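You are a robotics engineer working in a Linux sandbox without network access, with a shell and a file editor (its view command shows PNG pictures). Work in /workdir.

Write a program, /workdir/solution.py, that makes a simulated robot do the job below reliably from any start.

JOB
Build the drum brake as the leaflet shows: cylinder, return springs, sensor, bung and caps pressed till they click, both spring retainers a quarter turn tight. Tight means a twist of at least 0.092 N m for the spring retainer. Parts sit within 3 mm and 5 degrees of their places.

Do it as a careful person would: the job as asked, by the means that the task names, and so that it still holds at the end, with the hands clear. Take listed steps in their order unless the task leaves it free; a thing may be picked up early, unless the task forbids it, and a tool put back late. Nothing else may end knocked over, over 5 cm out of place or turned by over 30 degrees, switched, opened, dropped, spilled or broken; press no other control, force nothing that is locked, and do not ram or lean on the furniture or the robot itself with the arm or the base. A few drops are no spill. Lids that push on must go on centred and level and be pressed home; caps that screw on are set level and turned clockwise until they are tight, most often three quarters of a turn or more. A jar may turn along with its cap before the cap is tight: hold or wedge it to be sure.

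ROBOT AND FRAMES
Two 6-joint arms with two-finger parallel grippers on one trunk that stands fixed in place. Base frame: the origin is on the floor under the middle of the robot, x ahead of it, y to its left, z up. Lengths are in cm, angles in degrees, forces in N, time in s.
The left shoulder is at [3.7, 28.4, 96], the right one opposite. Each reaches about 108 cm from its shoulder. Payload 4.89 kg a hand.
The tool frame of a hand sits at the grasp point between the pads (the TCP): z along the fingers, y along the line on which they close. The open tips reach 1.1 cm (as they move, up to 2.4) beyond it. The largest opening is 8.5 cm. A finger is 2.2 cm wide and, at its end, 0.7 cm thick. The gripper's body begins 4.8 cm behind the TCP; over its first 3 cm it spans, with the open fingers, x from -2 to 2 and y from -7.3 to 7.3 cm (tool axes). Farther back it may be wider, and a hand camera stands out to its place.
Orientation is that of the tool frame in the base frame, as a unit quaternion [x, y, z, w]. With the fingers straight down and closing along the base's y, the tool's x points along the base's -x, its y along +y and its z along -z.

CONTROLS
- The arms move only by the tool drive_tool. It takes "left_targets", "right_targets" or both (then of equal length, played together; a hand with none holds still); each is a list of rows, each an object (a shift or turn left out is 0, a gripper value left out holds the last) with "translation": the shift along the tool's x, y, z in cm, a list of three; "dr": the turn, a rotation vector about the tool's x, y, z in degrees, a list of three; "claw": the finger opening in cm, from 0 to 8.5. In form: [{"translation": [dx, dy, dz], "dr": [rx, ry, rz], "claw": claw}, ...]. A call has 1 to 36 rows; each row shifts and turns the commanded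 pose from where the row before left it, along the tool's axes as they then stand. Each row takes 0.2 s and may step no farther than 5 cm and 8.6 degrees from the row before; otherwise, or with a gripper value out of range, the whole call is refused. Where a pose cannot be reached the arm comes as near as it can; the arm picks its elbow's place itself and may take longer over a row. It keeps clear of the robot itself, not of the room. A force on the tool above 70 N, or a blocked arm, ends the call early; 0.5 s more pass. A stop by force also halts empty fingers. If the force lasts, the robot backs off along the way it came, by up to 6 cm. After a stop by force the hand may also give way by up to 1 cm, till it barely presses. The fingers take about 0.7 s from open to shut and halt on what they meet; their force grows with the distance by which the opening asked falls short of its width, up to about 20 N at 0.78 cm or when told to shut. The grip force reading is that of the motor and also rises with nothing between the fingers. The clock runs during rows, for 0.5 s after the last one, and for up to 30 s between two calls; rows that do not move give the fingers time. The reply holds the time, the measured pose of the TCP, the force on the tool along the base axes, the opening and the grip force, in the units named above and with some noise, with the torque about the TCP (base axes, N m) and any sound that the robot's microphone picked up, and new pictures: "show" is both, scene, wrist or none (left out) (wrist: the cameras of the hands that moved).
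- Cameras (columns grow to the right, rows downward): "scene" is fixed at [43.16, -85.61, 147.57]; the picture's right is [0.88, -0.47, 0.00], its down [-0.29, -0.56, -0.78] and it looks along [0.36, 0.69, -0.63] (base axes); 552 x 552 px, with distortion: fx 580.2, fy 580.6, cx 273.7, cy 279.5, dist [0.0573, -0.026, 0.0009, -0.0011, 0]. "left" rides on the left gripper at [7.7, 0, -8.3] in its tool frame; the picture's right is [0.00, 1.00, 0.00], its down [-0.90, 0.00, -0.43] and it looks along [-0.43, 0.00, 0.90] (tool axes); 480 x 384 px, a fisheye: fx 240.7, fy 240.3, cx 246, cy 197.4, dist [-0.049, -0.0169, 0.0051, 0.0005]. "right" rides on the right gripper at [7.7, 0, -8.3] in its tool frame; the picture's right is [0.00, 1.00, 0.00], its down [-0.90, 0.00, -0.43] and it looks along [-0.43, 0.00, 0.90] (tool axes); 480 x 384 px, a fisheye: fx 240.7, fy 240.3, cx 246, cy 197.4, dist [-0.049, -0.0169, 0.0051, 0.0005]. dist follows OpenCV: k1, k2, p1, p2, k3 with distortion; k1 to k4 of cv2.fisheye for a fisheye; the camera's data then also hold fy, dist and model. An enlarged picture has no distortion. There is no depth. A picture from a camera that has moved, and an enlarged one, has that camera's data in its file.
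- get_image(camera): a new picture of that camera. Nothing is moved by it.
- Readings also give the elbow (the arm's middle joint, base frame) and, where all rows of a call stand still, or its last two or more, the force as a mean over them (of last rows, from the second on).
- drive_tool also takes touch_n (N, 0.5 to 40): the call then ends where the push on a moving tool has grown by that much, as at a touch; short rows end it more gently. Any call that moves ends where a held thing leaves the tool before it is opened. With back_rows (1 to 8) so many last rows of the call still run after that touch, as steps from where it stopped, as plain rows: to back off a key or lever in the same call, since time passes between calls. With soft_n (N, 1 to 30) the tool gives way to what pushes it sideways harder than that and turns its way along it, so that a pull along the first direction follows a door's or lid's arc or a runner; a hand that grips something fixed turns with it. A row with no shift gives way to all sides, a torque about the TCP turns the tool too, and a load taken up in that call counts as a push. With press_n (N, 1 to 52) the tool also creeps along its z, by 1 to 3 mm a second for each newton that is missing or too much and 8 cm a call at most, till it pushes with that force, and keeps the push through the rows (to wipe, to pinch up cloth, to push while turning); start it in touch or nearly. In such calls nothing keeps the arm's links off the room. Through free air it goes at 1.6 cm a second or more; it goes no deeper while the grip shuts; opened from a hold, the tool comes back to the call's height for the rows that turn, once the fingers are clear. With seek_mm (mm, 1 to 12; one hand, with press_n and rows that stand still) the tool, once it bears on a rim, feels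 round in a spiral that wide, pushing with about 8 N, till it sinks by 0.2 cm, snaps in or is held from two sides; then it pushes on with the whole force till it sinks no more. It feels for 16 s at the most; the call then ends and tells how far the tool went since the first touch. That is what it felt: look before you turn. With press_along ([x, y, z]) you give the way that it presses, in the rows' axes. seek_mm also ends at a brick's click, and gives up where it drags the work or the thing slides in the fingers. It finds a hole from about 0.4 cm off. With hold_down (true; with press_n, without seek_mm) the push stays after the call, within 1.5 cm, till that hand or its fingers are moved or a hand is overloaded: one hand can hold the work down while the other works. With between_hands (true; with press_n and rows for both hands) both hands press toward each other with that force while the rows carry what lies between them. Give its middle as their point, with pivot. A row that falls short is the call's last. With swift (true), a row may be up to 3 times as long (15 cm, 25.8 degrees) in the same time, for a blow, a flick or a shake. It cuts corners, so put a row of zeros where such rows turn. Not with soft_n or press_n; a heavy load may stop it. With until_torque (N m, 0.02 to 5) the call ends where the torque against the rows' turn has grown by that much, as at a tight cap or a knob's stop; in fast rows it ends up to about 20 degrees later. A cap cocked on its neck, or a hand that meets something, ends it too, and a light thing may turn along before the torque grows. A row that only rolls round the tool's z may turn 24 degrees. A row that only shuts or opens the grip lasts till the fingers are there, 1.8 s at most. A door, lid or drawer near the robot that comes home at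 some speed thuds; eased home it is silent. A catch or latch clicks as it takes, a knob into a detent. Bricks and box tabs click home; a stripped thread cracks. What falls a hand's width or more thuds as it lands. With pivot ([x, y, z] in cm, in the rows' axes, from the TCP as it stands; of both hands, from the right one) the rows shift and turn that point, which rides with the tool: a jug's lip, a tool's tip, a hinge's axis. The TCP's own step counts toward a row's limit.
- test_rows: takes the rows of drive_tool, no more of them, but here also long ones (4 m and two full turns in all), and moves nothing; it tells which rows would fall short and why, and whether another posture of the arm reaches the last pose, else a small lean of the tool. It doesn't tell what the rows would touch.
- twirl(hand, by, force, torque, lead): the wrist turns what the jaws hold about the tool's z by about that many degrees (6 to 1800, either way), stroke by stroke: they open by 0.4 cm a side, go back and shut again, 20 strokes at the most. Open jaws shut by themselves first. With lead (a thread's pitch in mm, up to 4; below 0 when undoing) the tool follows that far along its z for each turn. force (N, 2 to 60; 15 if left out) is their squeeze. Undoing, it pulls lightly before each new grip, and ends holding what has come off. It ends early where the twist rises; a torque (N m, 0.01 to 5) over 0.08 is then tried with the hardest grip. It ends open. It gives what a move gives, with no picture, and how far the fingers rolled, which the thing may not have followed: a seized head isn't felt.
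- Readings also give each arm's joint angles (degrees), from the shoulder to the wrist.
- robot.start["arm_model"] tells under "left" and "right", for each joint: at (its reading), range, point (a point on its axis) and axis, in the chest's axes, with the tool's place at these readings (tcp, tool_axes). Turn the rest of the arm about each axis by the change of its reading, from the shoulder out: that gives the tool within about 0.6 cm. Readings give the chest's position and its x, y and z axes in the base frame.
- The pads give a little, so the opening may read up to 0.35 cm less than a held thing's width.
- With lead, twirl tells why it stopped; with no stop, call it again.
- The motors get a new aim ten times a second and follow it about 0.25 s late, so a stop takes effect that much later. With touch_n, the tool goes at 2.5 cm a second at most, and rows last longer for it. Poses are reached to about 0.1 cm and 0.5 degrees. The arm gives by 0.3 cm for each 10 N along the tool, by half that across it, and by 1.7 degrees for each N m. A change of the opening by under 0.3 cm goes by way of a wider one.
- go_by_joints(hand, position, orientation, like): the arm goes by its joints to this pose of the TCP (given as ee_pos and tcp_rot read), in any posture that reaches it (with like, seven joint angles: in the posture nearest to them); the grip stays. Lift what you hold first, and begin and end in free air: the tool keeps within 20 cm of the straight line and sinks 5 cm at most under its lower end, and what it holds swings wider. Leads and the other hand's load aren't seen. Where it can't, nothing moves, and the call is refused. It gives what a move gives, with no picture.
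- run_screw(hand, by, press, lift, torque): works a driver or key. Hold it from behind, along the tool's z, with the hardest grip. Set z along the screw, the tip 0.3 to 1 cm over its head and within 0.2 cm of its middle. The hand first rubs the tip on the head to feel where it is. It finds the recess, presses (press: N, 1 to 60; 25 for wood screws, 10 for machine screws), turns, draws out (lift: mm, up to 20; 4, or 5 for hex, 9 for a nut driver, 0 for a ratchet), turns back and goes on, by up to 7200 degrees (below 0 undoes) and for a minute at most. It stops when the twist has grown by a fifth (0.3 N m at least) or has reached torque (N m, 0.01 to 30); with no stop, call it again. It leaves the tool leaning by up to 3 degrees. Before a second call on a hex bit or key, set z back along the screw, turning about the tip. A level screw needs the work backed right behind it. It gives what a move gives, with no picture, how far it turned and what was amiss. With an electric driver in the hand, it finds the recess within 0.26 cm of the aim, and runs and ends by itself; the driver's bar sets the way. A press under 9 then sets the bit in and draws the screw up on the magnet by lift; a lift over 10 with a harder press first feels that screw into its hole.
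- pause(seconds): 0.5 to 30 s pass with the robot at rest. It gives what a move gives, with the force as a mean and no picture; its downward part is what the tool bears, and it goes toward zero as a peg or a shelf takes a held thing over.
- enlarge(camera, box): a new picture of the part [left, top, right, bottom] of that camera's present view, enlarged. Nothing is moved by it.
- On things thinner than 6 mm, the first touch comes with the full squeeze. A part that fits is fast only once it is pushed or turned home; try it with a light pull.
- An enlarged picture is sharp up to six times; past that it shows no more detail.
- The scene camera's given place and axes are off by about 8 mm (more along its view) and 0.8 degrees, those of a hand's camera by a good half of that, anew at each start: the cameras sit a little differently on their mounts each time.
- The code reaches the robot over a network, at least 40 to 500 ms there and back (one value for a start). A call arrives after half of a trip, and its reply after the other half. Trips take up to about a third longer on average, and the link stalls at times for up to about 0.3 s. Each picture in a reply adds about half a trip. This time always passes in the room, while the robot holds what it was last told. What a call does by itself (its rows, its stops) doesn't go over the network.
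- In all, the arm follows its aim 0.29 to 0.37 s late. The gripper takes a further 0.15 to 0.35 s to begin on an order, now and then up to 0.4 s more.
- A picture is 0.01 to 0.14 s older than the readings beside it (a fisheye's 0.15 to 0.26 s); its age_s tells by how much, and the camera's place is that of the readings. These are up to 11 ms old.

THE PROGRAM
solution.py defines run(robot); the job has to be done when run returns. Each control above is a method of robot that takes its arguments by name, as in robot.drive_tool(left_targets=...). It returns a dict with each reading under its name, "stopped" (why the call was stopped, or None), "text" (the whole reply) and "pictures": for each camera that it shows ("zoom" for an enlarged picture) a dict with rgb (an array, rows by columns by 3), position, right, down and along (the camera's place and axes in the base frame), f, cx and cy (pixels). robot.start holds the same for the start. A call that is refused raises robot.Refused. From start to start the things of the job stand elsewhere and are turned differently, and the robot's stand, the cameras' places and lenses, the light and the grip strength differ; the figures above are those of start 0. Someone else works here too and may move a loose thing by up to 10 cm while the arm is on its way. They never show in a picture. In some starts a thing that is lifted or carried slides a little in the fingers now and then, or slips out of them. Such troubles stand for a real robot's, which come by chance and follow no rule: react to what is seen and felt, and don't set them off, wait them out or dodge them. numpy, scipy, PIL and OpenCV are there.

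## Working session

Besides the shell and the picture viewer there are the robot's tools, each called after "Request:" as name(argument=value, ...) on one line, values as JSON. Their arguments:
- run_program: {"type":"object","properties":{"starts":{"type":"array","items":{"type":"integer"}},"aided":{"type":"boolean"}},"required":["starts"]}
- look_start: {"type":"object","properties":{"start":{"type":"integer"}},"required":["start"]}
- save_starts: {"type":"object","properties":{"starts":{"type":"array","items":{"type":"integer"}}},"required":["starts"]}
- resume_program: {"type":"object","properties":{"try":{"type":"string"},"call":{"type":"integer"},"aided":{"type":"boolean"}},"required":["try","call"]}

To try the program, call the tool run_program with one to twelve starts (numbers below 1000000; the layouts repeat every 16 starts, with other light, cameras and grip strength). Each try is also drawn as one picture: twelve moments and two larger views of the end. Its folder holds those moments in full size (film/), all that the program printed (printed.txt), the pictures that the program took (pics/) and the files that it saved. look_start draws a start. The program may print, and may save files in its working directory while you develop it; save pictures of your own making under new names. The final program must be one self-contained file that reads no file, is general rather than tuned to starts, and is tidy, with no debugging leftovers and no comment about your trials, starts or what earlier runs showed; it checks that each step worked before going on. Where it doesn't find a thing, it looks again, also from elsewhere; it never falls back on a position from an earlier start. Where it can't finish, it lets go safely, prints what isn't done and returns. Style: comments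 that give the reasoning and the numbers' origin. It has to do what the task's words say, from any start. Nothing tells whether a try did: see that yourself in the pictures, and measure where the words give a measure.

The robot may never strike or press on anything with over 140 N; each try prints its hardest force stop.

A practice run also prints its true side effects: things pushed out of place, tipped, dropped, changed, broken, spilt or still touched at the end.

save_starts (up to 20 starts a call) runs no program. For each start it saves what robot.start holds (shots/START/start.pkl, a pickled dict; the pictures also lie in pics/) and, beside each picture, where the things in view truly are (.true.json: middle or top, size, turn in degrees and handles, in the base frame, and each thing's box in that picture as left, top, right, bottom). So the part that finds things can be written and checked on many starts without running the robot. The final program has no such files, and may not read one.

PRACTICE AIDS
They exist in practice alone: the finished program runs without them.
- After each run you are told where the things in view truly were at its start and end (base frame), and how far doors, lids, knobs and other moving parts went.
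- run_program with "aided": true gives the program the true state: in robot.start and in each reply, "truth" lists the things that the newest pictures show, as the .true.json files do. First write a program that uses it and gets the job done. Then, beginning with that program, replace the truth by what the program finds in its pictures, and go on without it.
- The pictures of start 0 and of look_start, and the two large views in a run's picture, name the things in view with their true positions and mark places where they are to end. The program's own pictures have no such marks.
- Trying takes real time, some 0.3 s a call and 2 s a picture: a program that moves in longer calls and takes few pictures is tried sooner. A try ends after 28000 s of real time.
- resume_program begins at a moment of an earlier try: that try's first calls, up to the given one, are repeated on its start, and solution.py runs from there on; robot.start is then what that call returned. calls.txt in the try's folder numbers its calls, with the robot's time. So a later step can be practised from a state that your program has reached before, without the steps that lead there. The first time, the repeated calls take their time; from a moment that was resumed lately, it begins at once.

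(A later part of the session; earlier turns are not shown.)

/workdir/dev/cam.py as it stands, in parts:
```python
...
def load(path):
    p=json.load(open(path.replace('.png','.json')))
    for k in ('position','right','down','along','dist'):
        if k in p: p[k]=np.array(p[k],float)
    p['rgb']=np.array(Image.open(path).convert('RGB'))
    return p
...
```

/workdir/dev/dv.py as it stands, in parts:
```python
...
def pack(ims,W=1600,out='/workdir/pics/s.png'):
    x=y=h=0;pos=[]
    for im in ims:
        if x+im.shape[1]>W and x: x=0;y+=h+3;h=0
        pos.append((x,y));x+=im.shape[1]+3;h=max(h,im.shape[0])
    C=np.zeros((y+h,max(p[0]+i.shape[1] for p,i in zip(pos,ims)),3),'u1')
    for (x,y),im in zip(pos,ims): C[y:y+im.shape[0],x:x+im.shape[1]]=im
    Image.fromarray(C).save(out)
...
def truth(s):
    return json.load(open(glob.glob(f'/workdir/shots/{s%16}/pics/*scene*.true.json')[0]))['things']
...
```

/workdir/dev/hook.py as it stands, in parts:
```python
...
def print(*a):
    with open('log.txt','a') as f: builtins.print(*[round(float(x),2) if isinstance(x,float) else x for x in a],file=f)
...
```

```bash
cd /workdir; cat src/e_arm.py src/f_calibration.py
```

```text
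# ---------------------------------------------------------------------------- the arms

class Relief:
    """The height of everything on the bench over a millimetre grid."""

    LOW, SHAPE = np.array([30, -90]), (1100, 1800)

    def __init__(self, heights):
        self.maps = {0: heights}  # by the margin that is kept round things; in hundredths of a cm

    @classmethod
    def level(cls, height):
        return cls(np.full(cls.SHAPE, round(100 * height), np.int16))

    def cells(self, points):
        return tuple(np.clip((points[..., i] - self.LOW[i]) * 10, 0, self.SHAPE[i] - 1).astype(int) for i in (0, 1))

    def plus(self, things):
        heights = self.maps[0].copy()
        for body, pose in things:
            points = pose(body.shell)
            np.maximum.at(heights, self.cells(points), (100 * points[:, 2]).astype(np.int16))
        return Relief(heights)

    def height(self, points, margin=0.1):
        cells = round(10 * margin)
        if cells not in self.maps:
            square = int(0.42 * cells)  # squares and crosses add up to an octagon
            grown = cv2.dilate(self.maps[0], np.ones((2 * square + 1,) * 2, np.uint8))
            cross = cv2.getStructuringElement(cv2.MORPH_CROSS, (3, 3))
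            self.maps[cells] = cv2.dilate(grown, cross, iterations=cells - square)
        return self.maps[cells][self.cells(points)] / 100

    def gap(self, points, margin):
        """How far the points could sink before one comes down within the margin of something."""
        return (points[..., 2] - self.height(points, margin)).min(-1)


DOWN = turn(Y, 180)
WIDE_OPEN = 8.5
REACH = 80.6  # upper arm and forearm make 81.7; a stretched arm is unsteady
ROLL = 168    # the last joint turns 175 degrees either way
TILT = 62     # a hand that leans more brings the wrist down to the bench


class Arm:
    """One arm with its gripper and camera. Link lengths are those of robot.start['arm_model']."""

    def __init__(self, robot, name):
        self.robot, self.name = robot, name
        self.side = 1 if name == 'left' else -1
        self.base = np.array([6, 42 * self.side, 96])
        self.home = Pose([58, 42 * self.side, 104], DOWN)
        self.other = None
        self.part = self.hold = None  # what the hand holds, and its pose in the tool's frame
        self.read(robot.start)
        self.lens = robot.start['pictures'][name]
        self.mount = self.pose.inv @ Pose(self.lens['position'], frame(self.lens['down'], self.lens['along']))

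    def read(self, reply):
        position, rotation, self.force, self.torque, self.opening = (
            np.array(reply[f'{self.name}_{key}'])
            for key in ('ee_pos', 'tcp_rot', 'wrist_force', 'torque', 'gripper_width'))
        self.pose = Pose(position, Rotation.from_quat(rotation).as_matrix())

    @property
    def hand(self):
        return hand_at(round(float(self.opening), 1))

    def wrist(self, p, z):
        """Where the wrist is, the way of the link that leads to it, and the end of the forearm."""
        wrist = p - 24.2 * z
        out = wrist - self.base
        across = bearing(heading(out) + self.side * np.degrees(np.arcsin(13.4 / np.maximum(norm(out[..., :2]), 14))) + 90)
        link = unit(np.cross(z, across))
        return wrist, link, wrist - 10 * link + 13.4 * self.side * across

    def posture(self, tool):
        """How far the arm stretches and the last joint rolls to bring the tool there."""
        _, link, end = self.wrist(tool.p, tool.z)
        return norm(end - self.base), np.degrees(np.arctan2(dot(tool.R[..., 1], link), -dot(tool.R[..., 0], link)))

    def reaches(self, tool):
        stretch, roll = self.posture(tool)
        return (stretch < REACH) & (stretch > 28) & (abs(roll) < ROLL) & (angle(tool.z, -Z) < TILT)

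    def rolled(self, p, z, roll):
        """The tool's pose with the last joint at this angle."""
        link = self.wrist(p, z)[1]
        roll = np.radians(roll)[..., None]
        return Pose(p, frame(np.sin(roll) * link - np.cos(roll) * np.cross(z, link), z))

    def joints(self, tool):
        """The middles of the three wrist joints; their housings stay within 7 cm of them."""
        wrist, link, end = self.wrist(tool.p, tool.z)
        return np.stack([wrist, wrist - 10 * link, end], -2)

    def room(self, tool, other_tool=None):
        """The distance left to the other arm, both taken as chains of balls."""
        middles = [(0, 0, 0), (0, 0, -7), (8, 0, -10), (0, 0, -16)]
        radii = np.array([4, 7.5, 3.5, 5.5, 7, 7, 7])
        mine, its = (np.concatenate([pose(middles), arm.joints(pose)], -2)
                     for arm, pose in ((self, tool), (self.other, other_tool or self.other.pose)))
        return (norm(mine[..., None, :] - its) - radii[:, None] - radii).min((-1, -2))

    def headroom(self, tool, relief):
        """How far the hand and its load could sink, with a wide berth round everything."""
        points = [self.hand.corners, hand_at(WIDE_OPEN).corners, self.hand.rest]
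        if self.part:
            points.append(self.hold(thinned(self.part.body.skin, 300)))
        return np.minimum(relief.gap(tool(np.vstack(points)), 2), relief.gap(self.joints(tool), 7) - 7)

    def drive(self, poses, claw=None, rest=0, **options):
        """Go through these poses, a row each, and stand still for some more."""
        steps = [a.inv @ b for a, b in zip([self.pose, *poses], poses)]
        rows = [{'translation': s.p.tolist(), 'dr': rotvec(s.R).tolist()} for s in steps] + [{} for _ in range(rest)]
        if claw is not None:
            rows[0]['claw'] = float(claw)
        for calls_left in range(-(-len(rows) // 36), 0, -1):
            count = len(rows) // calls_left
            reply = self.robot.drive_tool(**{f'{self.name}_targets': rows[:count]}, **options)
            rows = rows[count:]
            self.read(reply)
            self.other.read(reply)
            if reply['stopped']:
                break
        return reply

    def move(self, *goals, pace=4.8, **options):
        """Go straight from goal to goal, by at most pace cm a row."""
        poses = []
        for a, b in zip([self.pose, *goals], goals):
            length, degrees = a.gap(b)
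            count = int(max(length / pace, degrees / 8.4)) + 1
            poses += [a.toward(b, (i + 1) / count) for i in range(count)]
        return self.drive(poses, **options)

    def grip(self, opening):
        return self.drive([], claw=opening, rest=1)

    def settle(self, goal, within=0.06, free=np.zeros(3)):
        """Correct until the tool is there, except along the free way. The joints move in steps of about 1 mm."""
        for attempt in range(8):
            off = goal.p - self.pose.p
            if norm(off - free * (off @ free)) < within + 0.005 * attempt and self.pose.gap(goal)[1] < 0.5:
                return
            self.move(goal)

    def route(self, goal, relief):
        """Poses that lead to the goal, no higher than needed and without passing the last joint's stop."""
        first, last = self.posture(self.pose)[1], self.posture(goal)[1]
        swivel = np.hypot(last - first, angle(self.pose.z, goal.z)) + 0.7 * norm(goal.p - self.pose.p)
        share = np.linspace(0, 1, int(max(norm(goal.p - self.pose.p) / 3.5, swivel / 7.8)) + 2)[:, None]
        path = self.rolled(self.pose.p + share * (goal.p - self.pose.p),
                           unit(self.pose.z + share * (goal.z - self.pose.z)), first + share[:, 0] * (last - first))
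        needed = ndimage.maximum_filter1d(path.p[:, 2] - self.headroom(path, relief) + 1.5, 3)
        heights = np.maximum(path.p[:, 2], needed)
        path.p[:, 2] = np.minimum(np.maximum.accumulate(heights), np.maximum.accumulate(heights[::-1])[::-1])
        for _ in range(2):  # up there the arm reaches less far
            beyond = np.maximum(self.posture(path)[0] - REACH, 0)
            path.p -= beyond[:, None] * unit((path.p - self.base) * (1, 1, 0))
        return path

    def travel(self, goal, relief, **options):
        path = self.route(goal, relief)
        if self.room(path).min() < min(4, self.room(self.pose) - 0.5, self.room(goal) - 0.5) or self.room(goal) < 1:
            self.other.park(relief)
        reply = self.move(*path, goal, **options)
        if reply['stopped'] or self.pose.gap(goal)[0] > 1.5:
            raise Trouble(f'the {self.name} arm did not arrive: {reply["stopped"] or "it fell short"}')

    def park(self, relief):
        if self.pose.gap(self.home)[0] > 2:
            self.move(*self.route(self.home, relief), self.home)

    def look(self, points):
        """An enlarged picture that just takes in these points; 80 px is the least box that adds detail."""
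        eye = self.pose @ self.mount
        pixels = View(self.lens, eye).project(points)
        size = np.array(self.lens['rgb'].shape[1::-1])
        half = np.clip(np.ptp(pixels, axis=0).max(), 80, 330) / 2
        middle = np.clip((pixels.min(0) + pixels.max(0)) / 2, half, size - half)
        reply = self.robot.enlarge(camera=self.name, box=np.r_[middle - half, middle + half].tolist())
        view = View(reply['pictures']['zoom'], eye)
        view.tool = self.pose
        view.screens = [(arm.hand.body, arm.pose) for arm in (self, self.other)]
        return view

    def aimed(self, target, distance, sight, spin, off):
        """Tool poses whose camera sees the target along this line, so many degrees toward the fingers."""
        inward = frame(bearing(spin), sight) @ turn(Y, off)
        return Pose(target - distance * sight - inward @ self.mount.p, inward)


def sight_line(azimuth, elevation):
    dip = np.radians(elevation)[..., None]
    return np.cos(dip) * bearing(azimuth) - np.sin(dip) * Z


def ball(middle, radius):
    return middle + radius * unit(lattice(*[(-1, 0, 1)] * 3))


# ---------------------------------------------------------------------------- calibration

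def find_hub(view, near, span):
    """Where, on the level of this point and within the span of it, the view shows the bright hub and its washers."""
    scale, half = 10, 4
    pattern = np.zeros((2 * half * scale + 1,) * 2, np.float32)
    for x, y, radius in [(0, 0, 1.2), *lattice((-1.7, 1.7), (-1.7, 1.7), [0.53])]:
        cv2.circle(pattern, (round((half + x) * scale), round((half + y) * scale)), round(radius * scale), 1, -1)
    steps = np.arange(-(span + half) * scale, (span + half) * scale + 1) / scale
    points = near + lattice(steps, steps, [0]).reshape(len(steps), -1, 3)
    grey = np.log(view.sample(view.rgb, points).mean(2, dtype=np.float32) + 30)
    likeness = cv2.matchTemplate(grey, pattern, cv2.TM_CCOEFF_NORMED)
    likeness *= view.shows(points)[half * scale:-half * scale, half * scale:-half * scale]
    i, j = np.unravel_index(likeness.argmax(), likeness.shape)
    return points[i + half * scale, j + half * scale] if likeness.max() > 0.45 else None


def nudged(pose, by):
    return pose @ Pose(by[:3], from_rotvec(by[3:]))


def calibrate(mounts, brake, views):
    """The cameras' poses on their hands and the plate's pose that agree with views of the plate from both hands."""
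    fits = []
    for hand, own in enumerate(views):
        for view in own:
            hub = find_hub(view, brake.p, 4)
            fit = hub is not None and Fit(PLATE, Pose(hub, brake.R), [view], (0.9, 0.4, 0.15, 0.08), most=900)
            if fit and fit.score > 0.4:
                fits.append((hand, view, fit))
        if sum(entry[0] == hand for entry in fits) < 5:
            raise Trouble('the backing plate was not seen well enough')

    def poses(x):
        return [nudged(mounts[0], x[:6]), nudged(mounts[1], x[6:12])], nudged(brake, np.r_[x[12:15], 0, 0, x[15]])

    def misfits(x):
        cameras, plate = poses(x)
        return np.concatenate([0.05 * x[:12]] + [fit.misfit(view.eye @ (view.tool @ cameras[hand]).inv @ plate)
                                                 for hand, view, fit in fits])

    return poses(least_squares(misfits, np.zeros(16), loss='soft_l1', f_scale=0.2).x)
```

```bash
cd /workdir; cat src/g_search.py src/h_bench.py; cat dev/hook.py dev/t_capture.py
```

```text
# ---------------------------------------------------------------------------- searching pictures

class Chart:
    """The edges of a steep view, mapped on to a level and sorted by their direction, for sliding sketches over."""

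    SCALE, WAYS = 12, 8  # cells to a cm, directions

    def __init__(self, view, middle, half, known=(), blank=None):
        """known are the things whose edges count for little, blank tells the points where nothing is sought."""
        self.view, self.middle, self.half = view, middle, 5 * int(half / 5 + 1)  # so that every stride fits
        self.spreads = {}
        steps = np.arange(2 * self.half * self.SCALE) / self.SCALE - self.half
        points = middle + lattice(steps, steps, [0]).reshape(len(steps), -1, 3)
        pixels = 1 / (self.SCALE * view.pixel_size(middle))
        shown = view.shows(points, 3 + 2 * pixels)
        field = edge_field(view.sample(cv2.GaussianBlur(view.rgb, (0, 0), 0.35 * pixels), points), shown, blur=0.8)
        if blank:
            shown &= ~blank(points, view.eye.p)
        size, way = norm(field), heading(field)
        clear = shown * size ** 2 / (1 + size ** 2)
        self.layers = np.array([255 * clear * np.maximum(np.cos(np.radians(way - 360 * k / self.WAYS)), 0) ** 1.5
                                for k in range(self.WAYS)]).astype(np.uint8)
        taken = np.zeros_like(self.layers)
        for body, pose in known:
            place, direction, _ = body.visible_edges(pose.inv(view.eye.p), len(body.edges))
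            ways, cells = self.locate(pose(place), direction @ pose.R.T)
            inside = ((cells >= 0) & (cells < len(steps))).all(1)
            for k in (-1, 0, 1):
                taken[(ways[inside] + k) % self.WAYS, *cells[inside].T] = 1
        for layer, marks in zip(self.layers, taken):
            layer[cv2.dilate(marks, np.ones((5, 5), np.uint8)) > 0] = 70

    def locate(self, points, directions):
        """The layers and cells in which these bits of edge appear."""
        eye = self.view.eye.p
        here, there = (eye + (p - eye) * (self.middle[2] - eye[2]) / (p - eye)[..., 2:]
                       for p in (points, points + 0.01 * directions))
        ways = np.round(-2 * heading(there - here) * self.WAYS / 360).astype(int) % self.WAYS
        return ways, np.round(((here - self.middle)[..., :2] + self.half) * self.SCALE).astype(int)

    def spread(self, stride):
        """The layers widened to bridge the stride, and dealt out so that each stride is one step in memory."""
        if stride not in self.spreads:
            near, far = (cv2.getStructuringElement(cv2.MORPH_ELLIPSE, (n, n)) for n in (stride - 1 | 1, stride + 1 | 1))
            wide = np.array([cv2.addWeighted(cv2.dilate(a, near), 0.4, cv2.dilate(a, far), 0.6, 0) for a in self.layers])
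            size = wide.shape[1] // stride
            self.spreads[stride] = wide.reshape(self.WAYS, size, stride, size, stride).transpose(0, 2, 4, 1, 3).copy()
        return self.spreads[stride]

    def guesses(self, kind, span):
        """(likeness, pose) of the best matches within the span, in x and y, of the middle; the poses hang on the level."""
        body = kind.body
        stride = int(np.clip(1.6 + body.radius / 3, 2, 5))
        for rest in kind.rests:
            upright = kind.round and abs(rest[2, 2]) > 0.99
            count = 1 if upright else int(np.clip(np.pi * body.radius * self.SCALE / stride * 1.3, 24, 120))
            turns = np.array([turn(Z, 360 * i / count) @ rest for i in range(count)])
            # a tall thing looks different in each corner of the picture, a flat one much the same
            blocks = np.ceil(np.multiply(span, np.ptp(body.skin @ rest[2]) / (7 * stride))).astype(int)
            half = np.divide(span, blocks)
            for at in lattice(*[(2 * np.arange(n) + 1 - n) * h for n, h in zip(blocks, half)], [0]):
                for likeness, pose in self.slide(body, turns, self.middle + at, half, stride):
                    yield likeness - kind.oddness(pose), pose

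    def slide(self, body, turns, middle, half, stride):
        poses = Pose(middle - turns @ body.centre, turns)
        sights = np.round(6 * unit(self.view.eye.p - middle) @ turns).astype(int)
        place, direction = np.array([body.sketch(tuple(sight)) for sight in sights]).swapaxes(0, 1)
        ways, cells = self.locate(poses(place), direction @ turns.swapaxes(1, 2))
        steps = np.ceil(half * self.SCALE / stride).astype(int)
        whole, phase = np.divmod(cells - steps * stride, stride)
        windows = np.lib.stride_tricks.sliding_window_view(self.spread(stride), 2 * steps + 1, (3, 4))
        sums = np.array([windows[w, *p.T, *c.T].sum(0, np.uint16) for w, p, c in zip(ways, phase, whole)])
        best = sums.max(0) / (255 * ways.shape[1])
        for i, j in np.argwhere((best > 0.45) & (best == ndimage.maximum_filter(best, 9))):
            yield best[i, j], poses[sums[:, i, j].argmax()].shifted(np.r_[((i, j) - steps) * stride / self.SCALE, 0])


def find_leaflet(charts, brake):
    """The stand's pose: first the line of its lower edge, then where along it the two sides are."""
    def likeness(poses, lines):
        points = np.vstack([stations(a, b, 0.7) for a, b in lines])
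        directions = np.vstack([stations(a, b, 0.7) * 0 + unit(b - a) for a, b in lines])
        found = 0
        for chart in charts:
            ways, cells = chart.locate(poses(points), directions @ poses.R.swapaxes(1, 2))
            whole, phase = np.divmod(np.clip(cells, 0, chart.layers.shape[1] - 1).T, 3)
            found = np.maximum(found, chart.spread(3)[ways.T, *phase, *whole])
        return found.mean(0) / 255

    grid = lattice([0], np.arange(13, 34, 0.15), [BENCH], np.arange(-20, 20, 0.5))
    poses = Pose(brake(grid[:, :3]), brake.R @ frame(bearing(grid[:, 3] + 90), Z))
    poses = poses[np.argsort(-likeness(poses, [(-12 * X, 12 * X)]))[:60]]
    poses = stacked([pose @ Pose(x * X) for pose in poses for x in np.arange(-16, 16, 0.2)])
    ends = -LEAFLET_HALF * X, LEAFLET_HALF * X
    scores = likeness(poses, [ends] + [(end, end + 10 * way) for end in ends for way in (Y, LEAFLET_SLOPE @ Y)])
    return poses[scores.argmax()] if scores.max() > 0.3 else None


# ---------------------------------------------------------------------------- what lies where

LIKELY = 0.42  # true parts score 0.6 to 0.9


class Part:
    def __init__(self, kind, pose, score):
        self.kind, self.body, self.pose, self.score = kind, kind.body, pose, score
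        self.seated = False

    @property
    def middle(self):
        return self.pose(self.body.centre)

    @property
    def merit(self):
        """Of two shapes that fit alike, the one with more edges explains more."""
        return (self.score - 0.35) * len(self.body.edges) ** 0.15

    def covers(self, body, pose, eye):
        """Whether, seen from the eye, most of that body lies within this part's outline."""
        if norm(pose(body.centre) - self.middle) > self.body.radius + 3:
            return False
        points, eye = (self.pose.inv @ pose)(body.core[:40]), self.pose.inv(eye)
        rays = points[:, None] + np.arange(-3, 3, 0.2)[:, None] * unit(eye - points)[:, None]
        return (self.body.distance(rays, 0.2).min(1) < 0.1).mean() > 0.5


class Bench:
    """All that is known about the things on the bench."""

    def __init__(self, brake, leaflet):
        self.brake, self.leaflet, self.parts = brake, leaflet, []
        self.level = brake.p[2] + BENCH
        self.fixed = [(PLATE, brake), (TRAYS, brake)]
        self.floor = Relief.level(self.level).plus([(TRAYS, brake), (LEAFLET, leaflet)])
        self.ground = self.floor.plus([(PLATE, brake)])

    def things(self, without=None):
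        return [(part.body, part.pose) for part in self.parts if part is not without]

    def off_limits(self, points, eye):
        """Which points are beyond the bench's edges, or behind the leaflet as seen from the eye."""
        x, y, _ = np.moveaxis(self.brake.inv(points), -1, 0)
        out = (y < BENCH_FRONT - 5) | (abs(x) > BENCH_HALF + 3)
        local, eye = self.leaflet.inv(points), self.leaflet.inv(eye)
        normal = LEAFLET_SLOPE @ Z
        on_face = eye + (local - eye) * (eye @ normal / ((eye - local) @ normal))[..., None]
        for spot in (local, on_face):
            out |= (abs(spot[..., 0]) < LEAFLET_HALF + 1) & (spot[..., 1] > -0.8)
        return out

    def lowered(self, kind, pose, eye, relief):
        """The pose moved along the line of sight until the part lies level on what is under it; and leaning, if it may."""
        body = kind.body
        sight = pose(body.centre) - eye
        if (norm((pose(body.core[:100]) - self.brake.p)[:, :2]) < PLATE_RADIUS).mean() < 0.85:
            relief = self.floor  # it may reach in under the plate
        for _ in range(2):
            support = np.median(relief.height(pose(body.core[:200]), 0))
            pose = pose.shifted(sight * (support - pose(body.skin)[:, 2].min()) / sight[2])
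        points, balance = pose(body.core[:400]), pose(kind.balance)
        if body.radius < 3 or np.ptp(relief.height(points, 0)) < 0.3:
            return [pose]
        # the lowest that its weight can get, by a lift and two small tilts, with no point under the ground
        lift, *slope = linprog(X, -np.c_[np.ones(len(points)), (points - balance)[:, :2]], points[:, 2] - relief.height(points, 0),
                               bounds=[(None, None), (-0.4, 0.4), (-0.4, 0.4)]).x
        if kind.bar:
            slope = pose.R[:2, 0] * (pose.R[:2, 0] @ slope)
        return [pose, pose.turned(swing(Z, Z - np.r_[slope, 0]), balance).shifted(sight * lift / sight[2])]

    def judged(self, kind, pose, views, others, cap=1.0, reaches=(0.6, 0.3, 0.15)):
        """The part fitted to the views, scored by its edges, its colour, and by whether it neither floats nor sinks in."""
        body = kind.body
        things = self.fixed + [(part.body, part.pose) for part in others
                               if norm(part.middle - pose(body.centre)) < part.body.radius + body.radius + 5]
        fit = Fit(body, pose, views, reaches, things, (pose, np.eye(3), np.array([1, 1, 0.5, 12, 12, 30])),
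                  most=int(90 + 20 * body.radius))
        points = fit.pose(thinned(body.skin, 500))
        gap = min(points[:, 2].min() - self.level, *(other.distance(at.inv(points)).min() for other, at in things))
        tint = max(view.tint_match(kind, fit.pose) for view in views)
        score = ((0.7 * fit.score + 0.3 * fit.weakest) * (0.6 + 0.4 * tint) * min(1, 0.5 + fit.seen)
                 - 0.3 * max(abs(gap) - 0.15, 0))
        if score > 0.3 and body.radius < 3:
            score *= 0.4 + 0.6 * np.mean([view.explained(kind, fit.pose) for view in views])
        return Part(kind, fit.pose, min(score - kind.oddness(fit.pose), cap))

    def identify(self, kinds, views, middles, span, known, tries=8):
        """The parts of these kinds that the views show within the span of their middles, besides the known ones."""
        guesses = {kind: [] for kind in kinds}
        half = max(span) + 1.3 * max(kind.body.radius for kind in kinds) + 1
        for view, middle in zip(views, middles):
            chart = Chart(view, middle, half, self.fixed + [(part.body, part.pose) for part in known], self.off_limits)
            for kind in kinds:
                matches = list(chart.guesses(kind, span))
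                if matches:
                    tint = view.tint_match(kind, stacked([pose for _, pose in matches]))
                    guesses[kind] += [(score * (0.6 + 0.4 * t), pose, view) for (score, pose), t in zip(matches, tint)]
        # A small shape fits a bit of any large one, so the large ones claim their places first.
        relief, found = self.ground.plus([(part.body, part.pose) for part in known if part.seated]), []
        for _, group in itertools.groupby(sorted(kinds, key=size_class, reverse=True), size_class):
            rivals = []
            for kind in group:
                tried = []
                for likeness, pose, view in sorted(guesses[kind], key=lambda guess: -guess[0]):
                    if len(tried) == tries * len(kind.seats):
                        break
                    if any(part.covers(kind.body, pose, view.eye.p) for part in found):
                        continue
                    poses = self.lowered(kind, pose, view.eye.p, relief)
                    if not any(kind.alike(poses[0], other, 0.7, 25) for other in tried):
                        tried.append(poses[0])
                        middle = poses[0](kind.body.centre)
                        near = sorted((v for v in views if v is view or v.shows(middle, 15)), key=lambda v: norm(v.eye.p - middle))
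                        rivals += [(self.judged(kind, pose, near[:3], known + found, likeness + 0.05), view) for pose in poses]
            for part, view in sorted(rivals, key=lambda rival: -rival[0].merit):
                if part.score > LIKELY and not any(other.covers(part.body, part.pose, view.eye.p)
                                                   or part.covers(other.body, other.pose, view.eye.p) for other in found):
                    found.append(part)
        return found


def size_class(kind):
    return np.searchsorted([1.8, 3, 9], kind.body.radius)
import glob,os,pickle,time,builtins,sys,traceback
for _f in sorted(glob.glob('/workdir/src/*.py')): exec(compile(open(_f).read(),_f,'exec'))
cv2.setNumThreads(1)
np.set_printoptions(precision=2,suppress=True,linewidth=190,legacy='1.25')
def print(*a):
    with open('log.txt','a') as f: builtins.print(*[round(float(x),2) if isinstance(x,float) else x for x in a],file=f)
CAL=pickle.load(open('/workdir/dev/cal.pkl','rb'))
TAG=['v'];_N=[0];_look=Arm.look
def _l(self,points):
    v=_look(self,points);v.name=f'{_N[0]:03d}_{TAG[0]}_{self.name}';_N[0]+=1
    pickle.dump(dict(rgb=v.rgb,f=v.f[0],cx=v.c[0],cy=v.c[1],eye=(v.eye.p,v.eye.R),tool=(self.pose.p,self.pose.R),hands=[(float(a.opening),a.pose.p,a.pose.R) for a in (self,self.other)]),open(v.name+'.pkl','wb'))
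    return v
Arm.look=_l
def run(robot):
    A=[Arm(robot,'left'),Arm(robot,'right')];A[0].other,A[1].other=A[1],A[0]
    rel=Relief.level(83)
    for a in A: a.park(rel)
    s=int(os.getcwd().split('start')[-1])%16;hub=np.round(CAL[s]['hub']);hub=np.array([85.5 if hub[0]>83 else 80.5,hub[1],77])
    for a in A:
        a.travel(Pose([70,10*a.side-3,108],turn(Y,170)),rel,rest=2)
        TAG[0]='over';a.look(lattice((70,95),(-20,14),[77]))
        TAG[0]='cal'
        for d,az,el,spin,off in ((30,-20,60,70,5),(23,-20,50,70,40),(30,-70,50,20,15),(21,-80,60,0,30),(30,0,72,150,0),(23,35,50,125,35),(19,10,70,130,-10)):
            T=a.aimed(hub,d,sight_line(az*a.side,el),90+(spin-90)*a.side,off);print(a.reaches(T),a.posture(T),a.headroom(T,rel))
            a.travel(T,rel,rest=2);a.look(ball(hub,12.8 if d>25 else 7))
        TAG[0]='top'
        for x,y in ((-9,13),(15,13),(15,32),(15,51),(-9,51),(-9,32)):
            P=hub+[x,y*a.side,-2];R=turn(Y,-15)@frame(X*a.side*-1,-Z)@turn(Y,8);T=Pose(P+41*Z-R@a.mount.p,R)
            while not a.reaches(T): T=T.shifted(-X)
            a.travel(T,rel,rest=2);c=P+[4*(x>0),0,0];a.look(c+lattice((-17.5,17.5),(-17.5,17.5),[0]))
        a.park(rel)
```

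```bash
cd /workdir; cat dev/dv.py; cat dev/t_det.py dev/t_cal.py; cat solution.py; ls runs | tail -30; ls runs/005_start0 runs/006_start0 | head -80
```

```text
import glob,pickle,json,sys,os,time
for _f in sorted(glob.glob('/workdir/src/*.py')): exec(compile(open(_f).read(),_f,'exec'))
from PIL import Image
from sheet import sheet
np.set_printoptions(precision=3,suppress=True,linewidth=170,legacy='1.25')
CAL=pickle.load(open('/workdir/dev/cal.pkl','rb'))
if 'View' not in globals():
  class View:
    def __init__(s,pic,eye): s.rgb=pic['rgb'];s.eye=eye;s.f=np.array([pic['f'],pic.get('fy',pic['f'])]);s.c=np.array([pic['cx'],pic['cy']])
    def project(s,P):
        c=s.eye.inv(P);return c[...,:2]/c[...,2:]*s.f+s.c
def lv(f,s=0):
    p=pickle.load(open(f if f[0]=='/' else '/workdir/runs/'+f+'.pkl','rb'));m,Q=CAL[s][p['hand']]
    T=Pose(p['tcp'],Rotation.from_quat(p['quat']).as_matrix())
    v=View(p,T@Pose(m,Q.as_matrix()));v.tool=T;v.width=p.get('width',8.5);return v
def grid(v,o,ex,ey,xr,yr,s,step=1,gam=.7):
    """ex to the right, ey up"""
    xs=np.arange(xr[0],xr[1],1/s);ys=np.arange(yr[1],yr[0],-1/s);u,w=np.meshgrid(xs,ys)
    m=v.project(np.array(o)+u[...,None]*np.array(ex)+w[...,None]*np.array(ey)).astype('f4')
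    im=cv2.remap(v.rgb,m,None,cv2.INTER_CUBIC);im=(255*(im/255.)**gam).astype('u1');ov=im.copy()
    for a in np.arange(np.ceil(xr[0]/step)*step,xr[1],step): x=int(round((a-xr[0])*s));cv2.line(ov,(x,0),(x,9999),(0,255,255));cv2.putText(im,f'{a:g}',(x+1,10),0,.35,(255,0,0))
    for a in np.arange(np.ceil(yr[0]/step)*step,yr[1],step): y=int(round((yr[1]-a)*s));cv2.line(ov,(0,y),(9999,y),(0,255,255));cv2.putText(im,f'{a:g}',(0,y-1),0,.35,(255,0,0))
    return cv2.addWeighted(im,.75,ov,.25,0)
def pack(ims,W=1600,out='/workdir/pics/s.png'):
    x=y=h=0;pos=[]
    for im in ims:
        if x+im.shape[1]>W and x: x=0;y+=h+3;h=0
        pos.append((x,y));x+=im.shape[1]+3;h=max(h,im.shape[0])
    C=np.zeros((y+h,max(p[0]+i.shape[1] for p,i in zip(pos,ims)),3),'u1')
    for (x,y),im in zip(pos,ims): C[y:y+im.shape[0],x:x+im.shape[1]]=im
    Image.fromarray(C).save(out)
def sdir(s): return glob.glob(f'/workdir/runs/00[89]_start{s}')[0]
def mosaic0(s,res=8):
    hub=CAL[s]['hub'];xs=np.arange(38,-28,-1/res);ys=np.arange(62,-64,-1/res)
    G=np.stack(np.meshgrid(xs+hub[0],ys+hub[1],[75.],indexing='ij'),-1)[:,:,0];best=np.full(G.shape[:2],1e9);out=np.zeros(G.shape,'u1')
    for f in sorted(glob.glob(sdir(s)+'/tile*.pkl')):
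        v=lv(f,s);m=v.project(G).astype('f4');c=norm((G-v.eye.p)[...,:2])+.001*np.abs(m-240).max(-1);c[np.abs(m-239.5).max(-1)>238]=1e9
        k=c<best;out[k]=cv2.remap(v.rgb,m,None,cv2.INTER_LINEAR)[k];best[k]=c[k]
    return out
def over(v,items,gam=.7,size=None):
    im=(255*(v.rgb/255.)**gam).astype('u1');k=1
    if size: k=size/im.shape[0];im=cv2.resize(im,None,fx=k,fy=k,interpolation=cv2.INTER_AREA if k<1 else cv2.INTER_CUBIC)
    for b,p in items:
        P,T,w=b.visible_edges(p.inv(v.eye.p),2500)
        for q in (v.project(p(P))+.5)*k-.5:
            if 0<=q[0]<im.shape[1]-1 and 0<=q[1]<im.shape[0]-1: im[int(q[1]+.5),int(q[0]+.5)]=(255,0,255)
    return im
import re
def dimfit(text,cases,rounds=4,reach=.12,step=.1,most=500,fixed=False,prior=.15):
    """text: expression with name=value list first; cases: [(pose,[views])]"""
    head,expr=text.split(';',1);names=[t.split('=')[0].strip() for t in head.split(',')];x=np.array([float(t.split('=')[1]) for t in head.split(',')]);x0=x.copy()
    def solids(x): return eval(expr,{**globals(),**dict(zip(names,x))})
    def pts(x): return np.vstack([s.pose(np.vstack(list(s.edges(step)))[:,0]) for s in solids(x)])
    from scipy.spatial import cKDTree
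    poses=[c[0] for c in cases]
    for it in range(rounds):
        B=Body(solids(x),step);P0=pts(x);tree=cKDTree(P0);D=[]
        for i in range(len(x)):
            for e in(1e-4,-1e-4):
                P1=pts(x+e*np.eye(len(x))[i])
                if len(P1)==len(P0): D.append((P1-P0)/e);break
            else: D.append(P0*0);print('no derivative',names[i])
        D=np.array(D);n=len(x);N=np.zeros((n+6*len(cases),)*2);b=np.zeros(len(N));sc=[]
        r=reach*(1 if it<rounds/2 else .6)
        for k,(c,views) in enumerate(cases):
            if not fixed: f=Fit(B,poses[k],views,(.3,.12) if it==0 else (.08,),most=most);poses[k]=f.pose;sc.append(f.score)
            for v in views:
                p=Probes(B,poses[k],v,r,(),most)
                if not len(p.place): continue
                off,w,met=p.match(poses[k],r/3);idx=tree.query(p.place)[1]
                J=np.zeros((len(off),len(N)));J[:,:n]=np.einsum('kij,ij->ik',D[:,idx],p.across@poses[k].R)
                if not fixed: J[:,n+6*k:n+6*k+6]=np.c_[p.across,np.cross(p.start-poses[k](B.centre),p.across)]
                N+=J.T@(J*w[:,None]);b+=J.T@(off*w)
        N+=np.eye(len(N))*.05;N[:n,:n]+=np.eye(n)*prior;b[:n]+=prior*(x0-x)
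        d=np.linalg.solve(N,b);x=x+d[:n]
        for k in range(len(cases)):
            s=d[n+6*k:n+6*k+6];poses[k]=poses[k].turned(from_rotvec(np.degrees(s[3:])),poses[k](B.centre)).shifted(s[:3])
    print(', '.join(f'{a}={v:.3f}' for a,v in zip(names,x)),np.round(sc,2),[p.p for p in poses[:2]])
    return Body(solids(x),step),poses
def truth(s):
    return json.load(open(glob.glob(f'/workdir/shots/{s%16}/pics/*scene*.true.json')[0]))['things']
def lw(f):
    p=pickle.load(open(f,'rb'));v=View(p,Pose(*p['eye']));v.tool=Pose(*p['tool']);v.screens=[(hand_at(round(w,1)).body,Pose(a,b)) for w,a,b in p['hands']];v.name=os.path.basename(f)[:-4];return v
def lws(pat): return [lw(f) for f in sorted(glob.glob('/workdir/runs/'+pat+'.pkl'))]
def tops(s):
    m,B=pickle.load(open('/workdir/dev/cal2.pkl','rb'))[s];vs=lws(f'01[12]_start{s}/*top*')
    for v in vs: v.eye=v.tool@Pose(*m[v.name.endswith('right')])
    return vs,Pose(*B)
TN={'wheel cylinder':'wheel cylinder','brake piston':'piston','silver brake shoe':'silver shoe','blue brake shoe':'blue shoe','adjuster strut':'strut','yellow hold-down spring':'hold-down spring','handbrake lever':'lever','adjuster pawl':'pawl','white pivot cap':'pivot cap'}
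def crop(v,items,c,r,size=200,gam=.7):
    uv=v.project(c);h=r/v.pixel_size(c);k=size/(2*h)
    w=View(dict(f=v.f[0]*k,cx=(v.c[0]-uv[0])*k+size/2,cy=(v.c[1]-uv[1])*k+size/2),v.eye)
    w.rgb=cv2.warpAffine(v.rgb,np.array([[k,0,size/2-uv[0]*k],[0,k,size/2-uv[1]*k]]),(size,size),flags=cv2.INTER_CUBIC)
    return over(w,items,gam)
def label(im,t):
    im=np.ascontiguousarray(im);cv2.putText(im,t,(2,11),0,.4,(255,255,255),3);cv2.putText(im,t,(2,11),0,.4,(200,0,0));return im
def scene(s):
    vs,B=tops(s)
    for h in(vs[:6],vs[6:]):
        c=np.median(np.vstack([chroma(v.rgb[::9,::9]).reshape(-1,2) for v in h]),0)
        for v in h: v.cast=c
    mids=[B([-y*sd,x,BENCH+1.3]) for sd in(1,-1) for x,y in ((-9,13),(19,13),(19,32),(19,51),(-9,51),(-9,32))]
    d=pickle.load(open(f'/workdir/dev/det{s}.pkl','rb'));b=Bench(B,Pose(*d[-1]));b.parts=[Part(KINDS[k],Pose(p,R),sc) for k,p,R,sc in d[:-1]]
    return vs,mids,b
from dv import *
for s in map(int,sys.argv[1:]):
    vs,B=tops(s);t0=time.time()
    for h in(vs[:6],vs[6:]):
        c=np.median(np.vstack([chroma(v.rgb[::9,::9]).reshape(-1,2) for v in h]),0)
        for v in h: v.cast=c
    mids=[B([-y*sd,x,BENCH+1.3]) for sd in(1,-1) for x,y in ((-9,13),(19,13),(19,32),(19,51),(-9,51),(-9,32))]
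    leaf=find_leaflet([Chart(vs[i],mids[i],24) for i in (1,2,7,8)],B)
    bench=Bench(B,leaf);found=bench.identify(KINDS,vs,mids,(14.5,13),[]);print(s,c,round(time.time()-t0,1),end=': ')
    for k in KINDS:
        print(k.name[:6],end=' ')
        for p in found:
            if p.kind is k:
                e=min([norm(p.middle-t['centre']) for t in truth(s) if TN.get(t['name'],t['name'])==k.name] or [-1])
                print(f"{'*' if 0<=e<.7 else '~' if 0<=e<2 else '?' if e<0 else 'X'}{p.score*100:.0f}",end=' ')
    print();pickle.dump([(KINDS.index(p.kind),p.pose.p,p.pose.R,p.score) for p in found]+[(leaf.p,leaf.R)],open(f'/workdir/dev/det{s}.pkl','wb'))
from dv import *
out={}
for s in (16,17,19,21,23,28,29,30):
    t=time.time()
    ov=lws(f'01[12]_start{s}/*over*');hs=[find_hub(v,np.array([82,-3,77.]),16) for v in ov]
    vs=[lws(f'01[12]_start{s}/*cal_{h}') for h in('left','right')];m=[v[0].tool.inv@v[0].eye for v in vs]
    m2,B=calibrate(m,Pose(hs[0],turn(Z,-90)),vs);t=time.time()-t
    e=[]
    for k in(0,1):
        for v in vs[k]: v.eye=v.tool@m2[k];f=Fit(PLATE,B,[v],(.1,),most=900);e.append((f.score,norm(f.misfit(B))/np.sqrt(f.probes[0].weight.sum())))
    m3,B3=calibrate(m2,B,vs)
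    tcp=np.array([0,0,1.5])
    print(s,B.p,round(heading(B.R[:,1]),2),B3.p,[round(norm(a.inv(tcp)-b.inv(tcp)),3) for a,b in zip(m2,m3)],[np.round(a.gap(b),2) for a,b in zip(m,m2)],round(t,1),np.min(e,0)[0].round(2),np.max(e,0)[1].round(3))
    out[s]=([(a.p,a.R) for a in m3],(B3.p,B3.R))
pickle.dump(out,open('cal2.pkl','wb'))
exec(open('/workdir/dev/hook.py').read())
exec(open('/workdir/dev/t_capture.py').read())
003_start0
004_start0
005_start0
006_start0
007_start0
008_start0
008_start1
008_start2
008_start3
009_start10
009_start11
009_start12
009_start13
009_start14
009_start15
009_start4
009_start5
009_start6
009_start7
009_start8
009_start9
010_start0
011_start16
012_start17
012_start19
012_start21
012_start23
012_start28
012_start29
012_start30
runs/005_start0:
L1.pkl
L10.pkl
L12.pkl
L13.pkl
L2.pkl
L3.pkl
L4.pkl
L5.pkl
L6.pkl
L7.pkl
L9.pkl
calls.txt
film
film.png
pics
plate0.pkl
plate0_0.pkl
plate0_1.pkl
plate0_2.pkl
plate0_3.pkl
plate1.pkl
plate1_0.pkl
plate1_1.pkl
plate1_2.pkl
plate1_3.pkl
plate2.pkl
plate2_0.pkl
plate2_1.pkl
plate2_2.pkl
plate2_3.pkl
plate3.pkl
plate3_0.pkl
plate3_1.pkl
plate3_2.pkl
plate3_3.pkl
printed.txt
solution.py

runs/006_start0:
blue0.pkl
blue1.pkl
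bung0.pkl
bung1.pkl
calls.txt
cap0.pkl
cap1.pkl
cyl0.pkl
cyl1.pkl
cyl2.pkl
film
film.png
green0.pkl
green1.pkl
green2.pkl
hold0.pkl
hold1.pkl
lever0.pkl
lever1.pkl
lever2.pkl
pawl0.pkl
pawl1.pkl
pawl2.pkl
pics
piston0.pkl
piston1.pkl
piston2.pkl
piston3.pkl
printed.txt
red0.pkl
red1.pkl
ret0.pkl
ret1.pkl
ret2.pkl
sensor0.pkl
sensor1.pkl
sensor2.pkl
solution.py
strut0.pkl
strut1.pkl
```

View /workdir/start0/pics/000_scene.png

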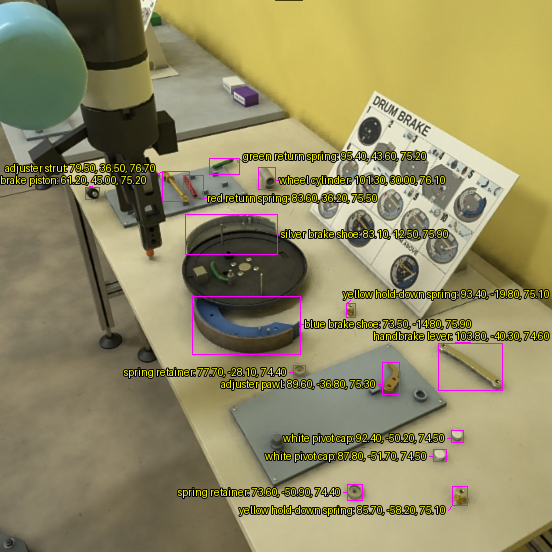

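```bash
cd /workdir/dev; cat > /tmp/a.py <<'E'
from dv import *
ims=[pickle.load(open(f'/workdir/runs/005_start0/L{i}.pkl','rb'))['rgb'] for i in (1,2,3,4,5,6,7,9,10,12,13)]
pack([cv2.resize(i,(400,400),interpolation=cv2.INTER_AREA) for i in ims],1620)
print(json.dumps(truth(0)[:3]))
E
PYTHONPATH=. python /tmp/a.py
```

```text
Traceback (most recent call last):
  File "/tmp/a.py", line 1, in <module>
    from dv import *
  File "/workdir/dev/dv.py", line 2, in <module>
    for _f in sorted(glob.glob('/workdir/src/*.py')): exec(compile(open(_f).read(),_f,'exec'))
                                                      ~~~~^^^^^^^^^^^^^^^^^^^^^^^^^^^^^^^^^^^^
  File "/workdir/src/a_base.py", line 10, in <module>
    import cv2
ModuleNotFoundError: No module named 'cv2'
```

View /workdir/pics/s.png

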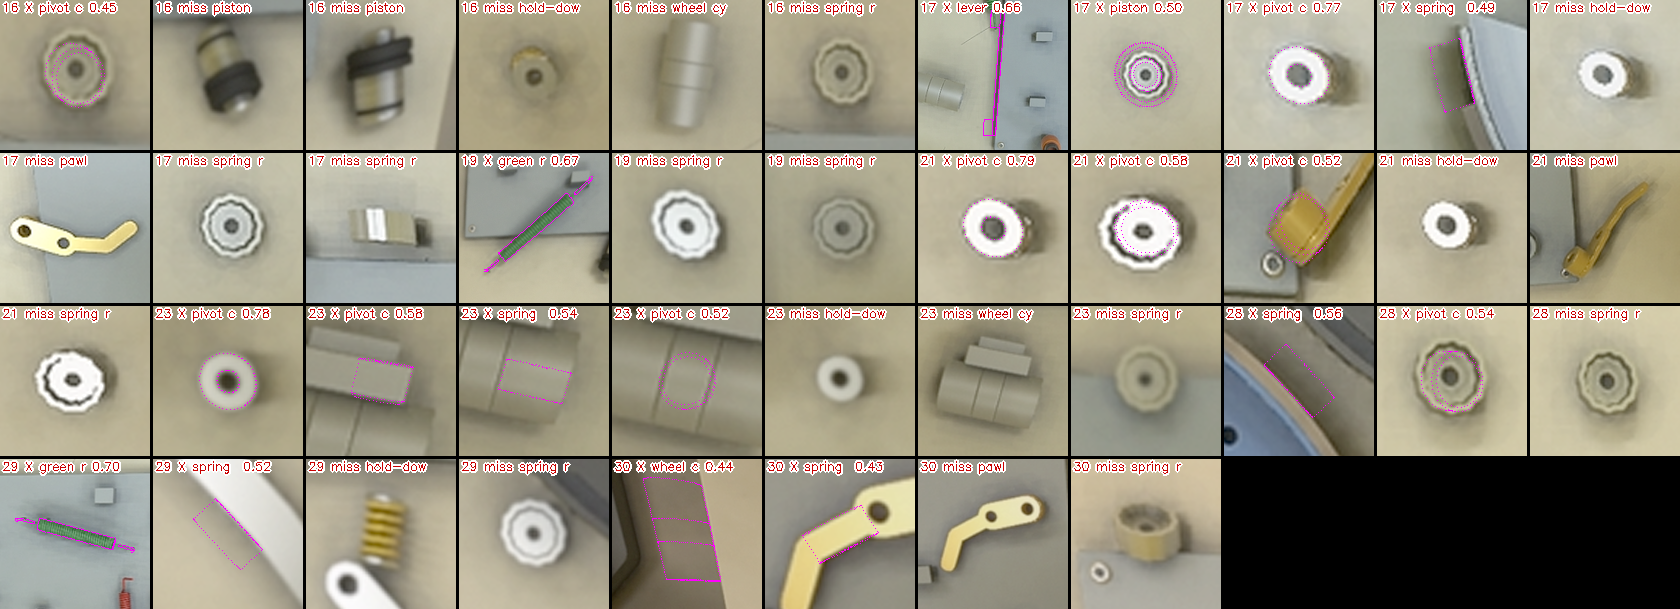

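```bash
cd /workdir/dev; cat > /usr/local/bin/dv 2>/dev/null <<'E' || true
#!/bin/bash
cd /workdir/dev; (echo "from dv import *"; cat) > /workdir/dev/_tmp_$$.py; python /workdir/dev/_tmp_$$.py "$@"; rm -f /workdir/dev/_tmp_$$.py
E
cat > /workdir/dv <<'E'
#!/bin/bash
cd /workdir/dev; (echo "from dv import *"; cat) > /workdir/dev/_tmp_$$.py; python /workdir/dev/_tmp_$$.py "$@"; rm -f /workdir/dev/_tmp_$$.py
E
chmod +x /workdir/dv; rm -f /usr/local/bin/dv
/workdir/dv <<'E'
ims=[pickle.load(open(f'/workdir/runs/005_start0/L{i}.pkl','rb'))['rgb'] for i in (1,2,3,4,5,6,7,9,10,12,13)]
pack([cv2.resize(i,(400,400),interpolation=cv2.INTER_AREA) for i in ims],1620)
print(json.dumps(truth(0)[:2]))
E
```

```text
[{"name": "brake piston", "centre": [77.3, 47.5, 75.2], "size": [3.8, 2.6, 2.6], "yaw": 116.0, "tilt": 10, "foot_top_z": [73.6, 76.8]}, {"name": "brake piston", "centre": [61.2, 45.0, 75.2], "size": [3.8, 2.6, 2.6], "yaw": -76.0, "tilt": 10, "foot_top_z": [73.6, 76.8], "box": [85, 187, 99, 199]}]bash: /usr/local/bin/dv: No such file or directory
```

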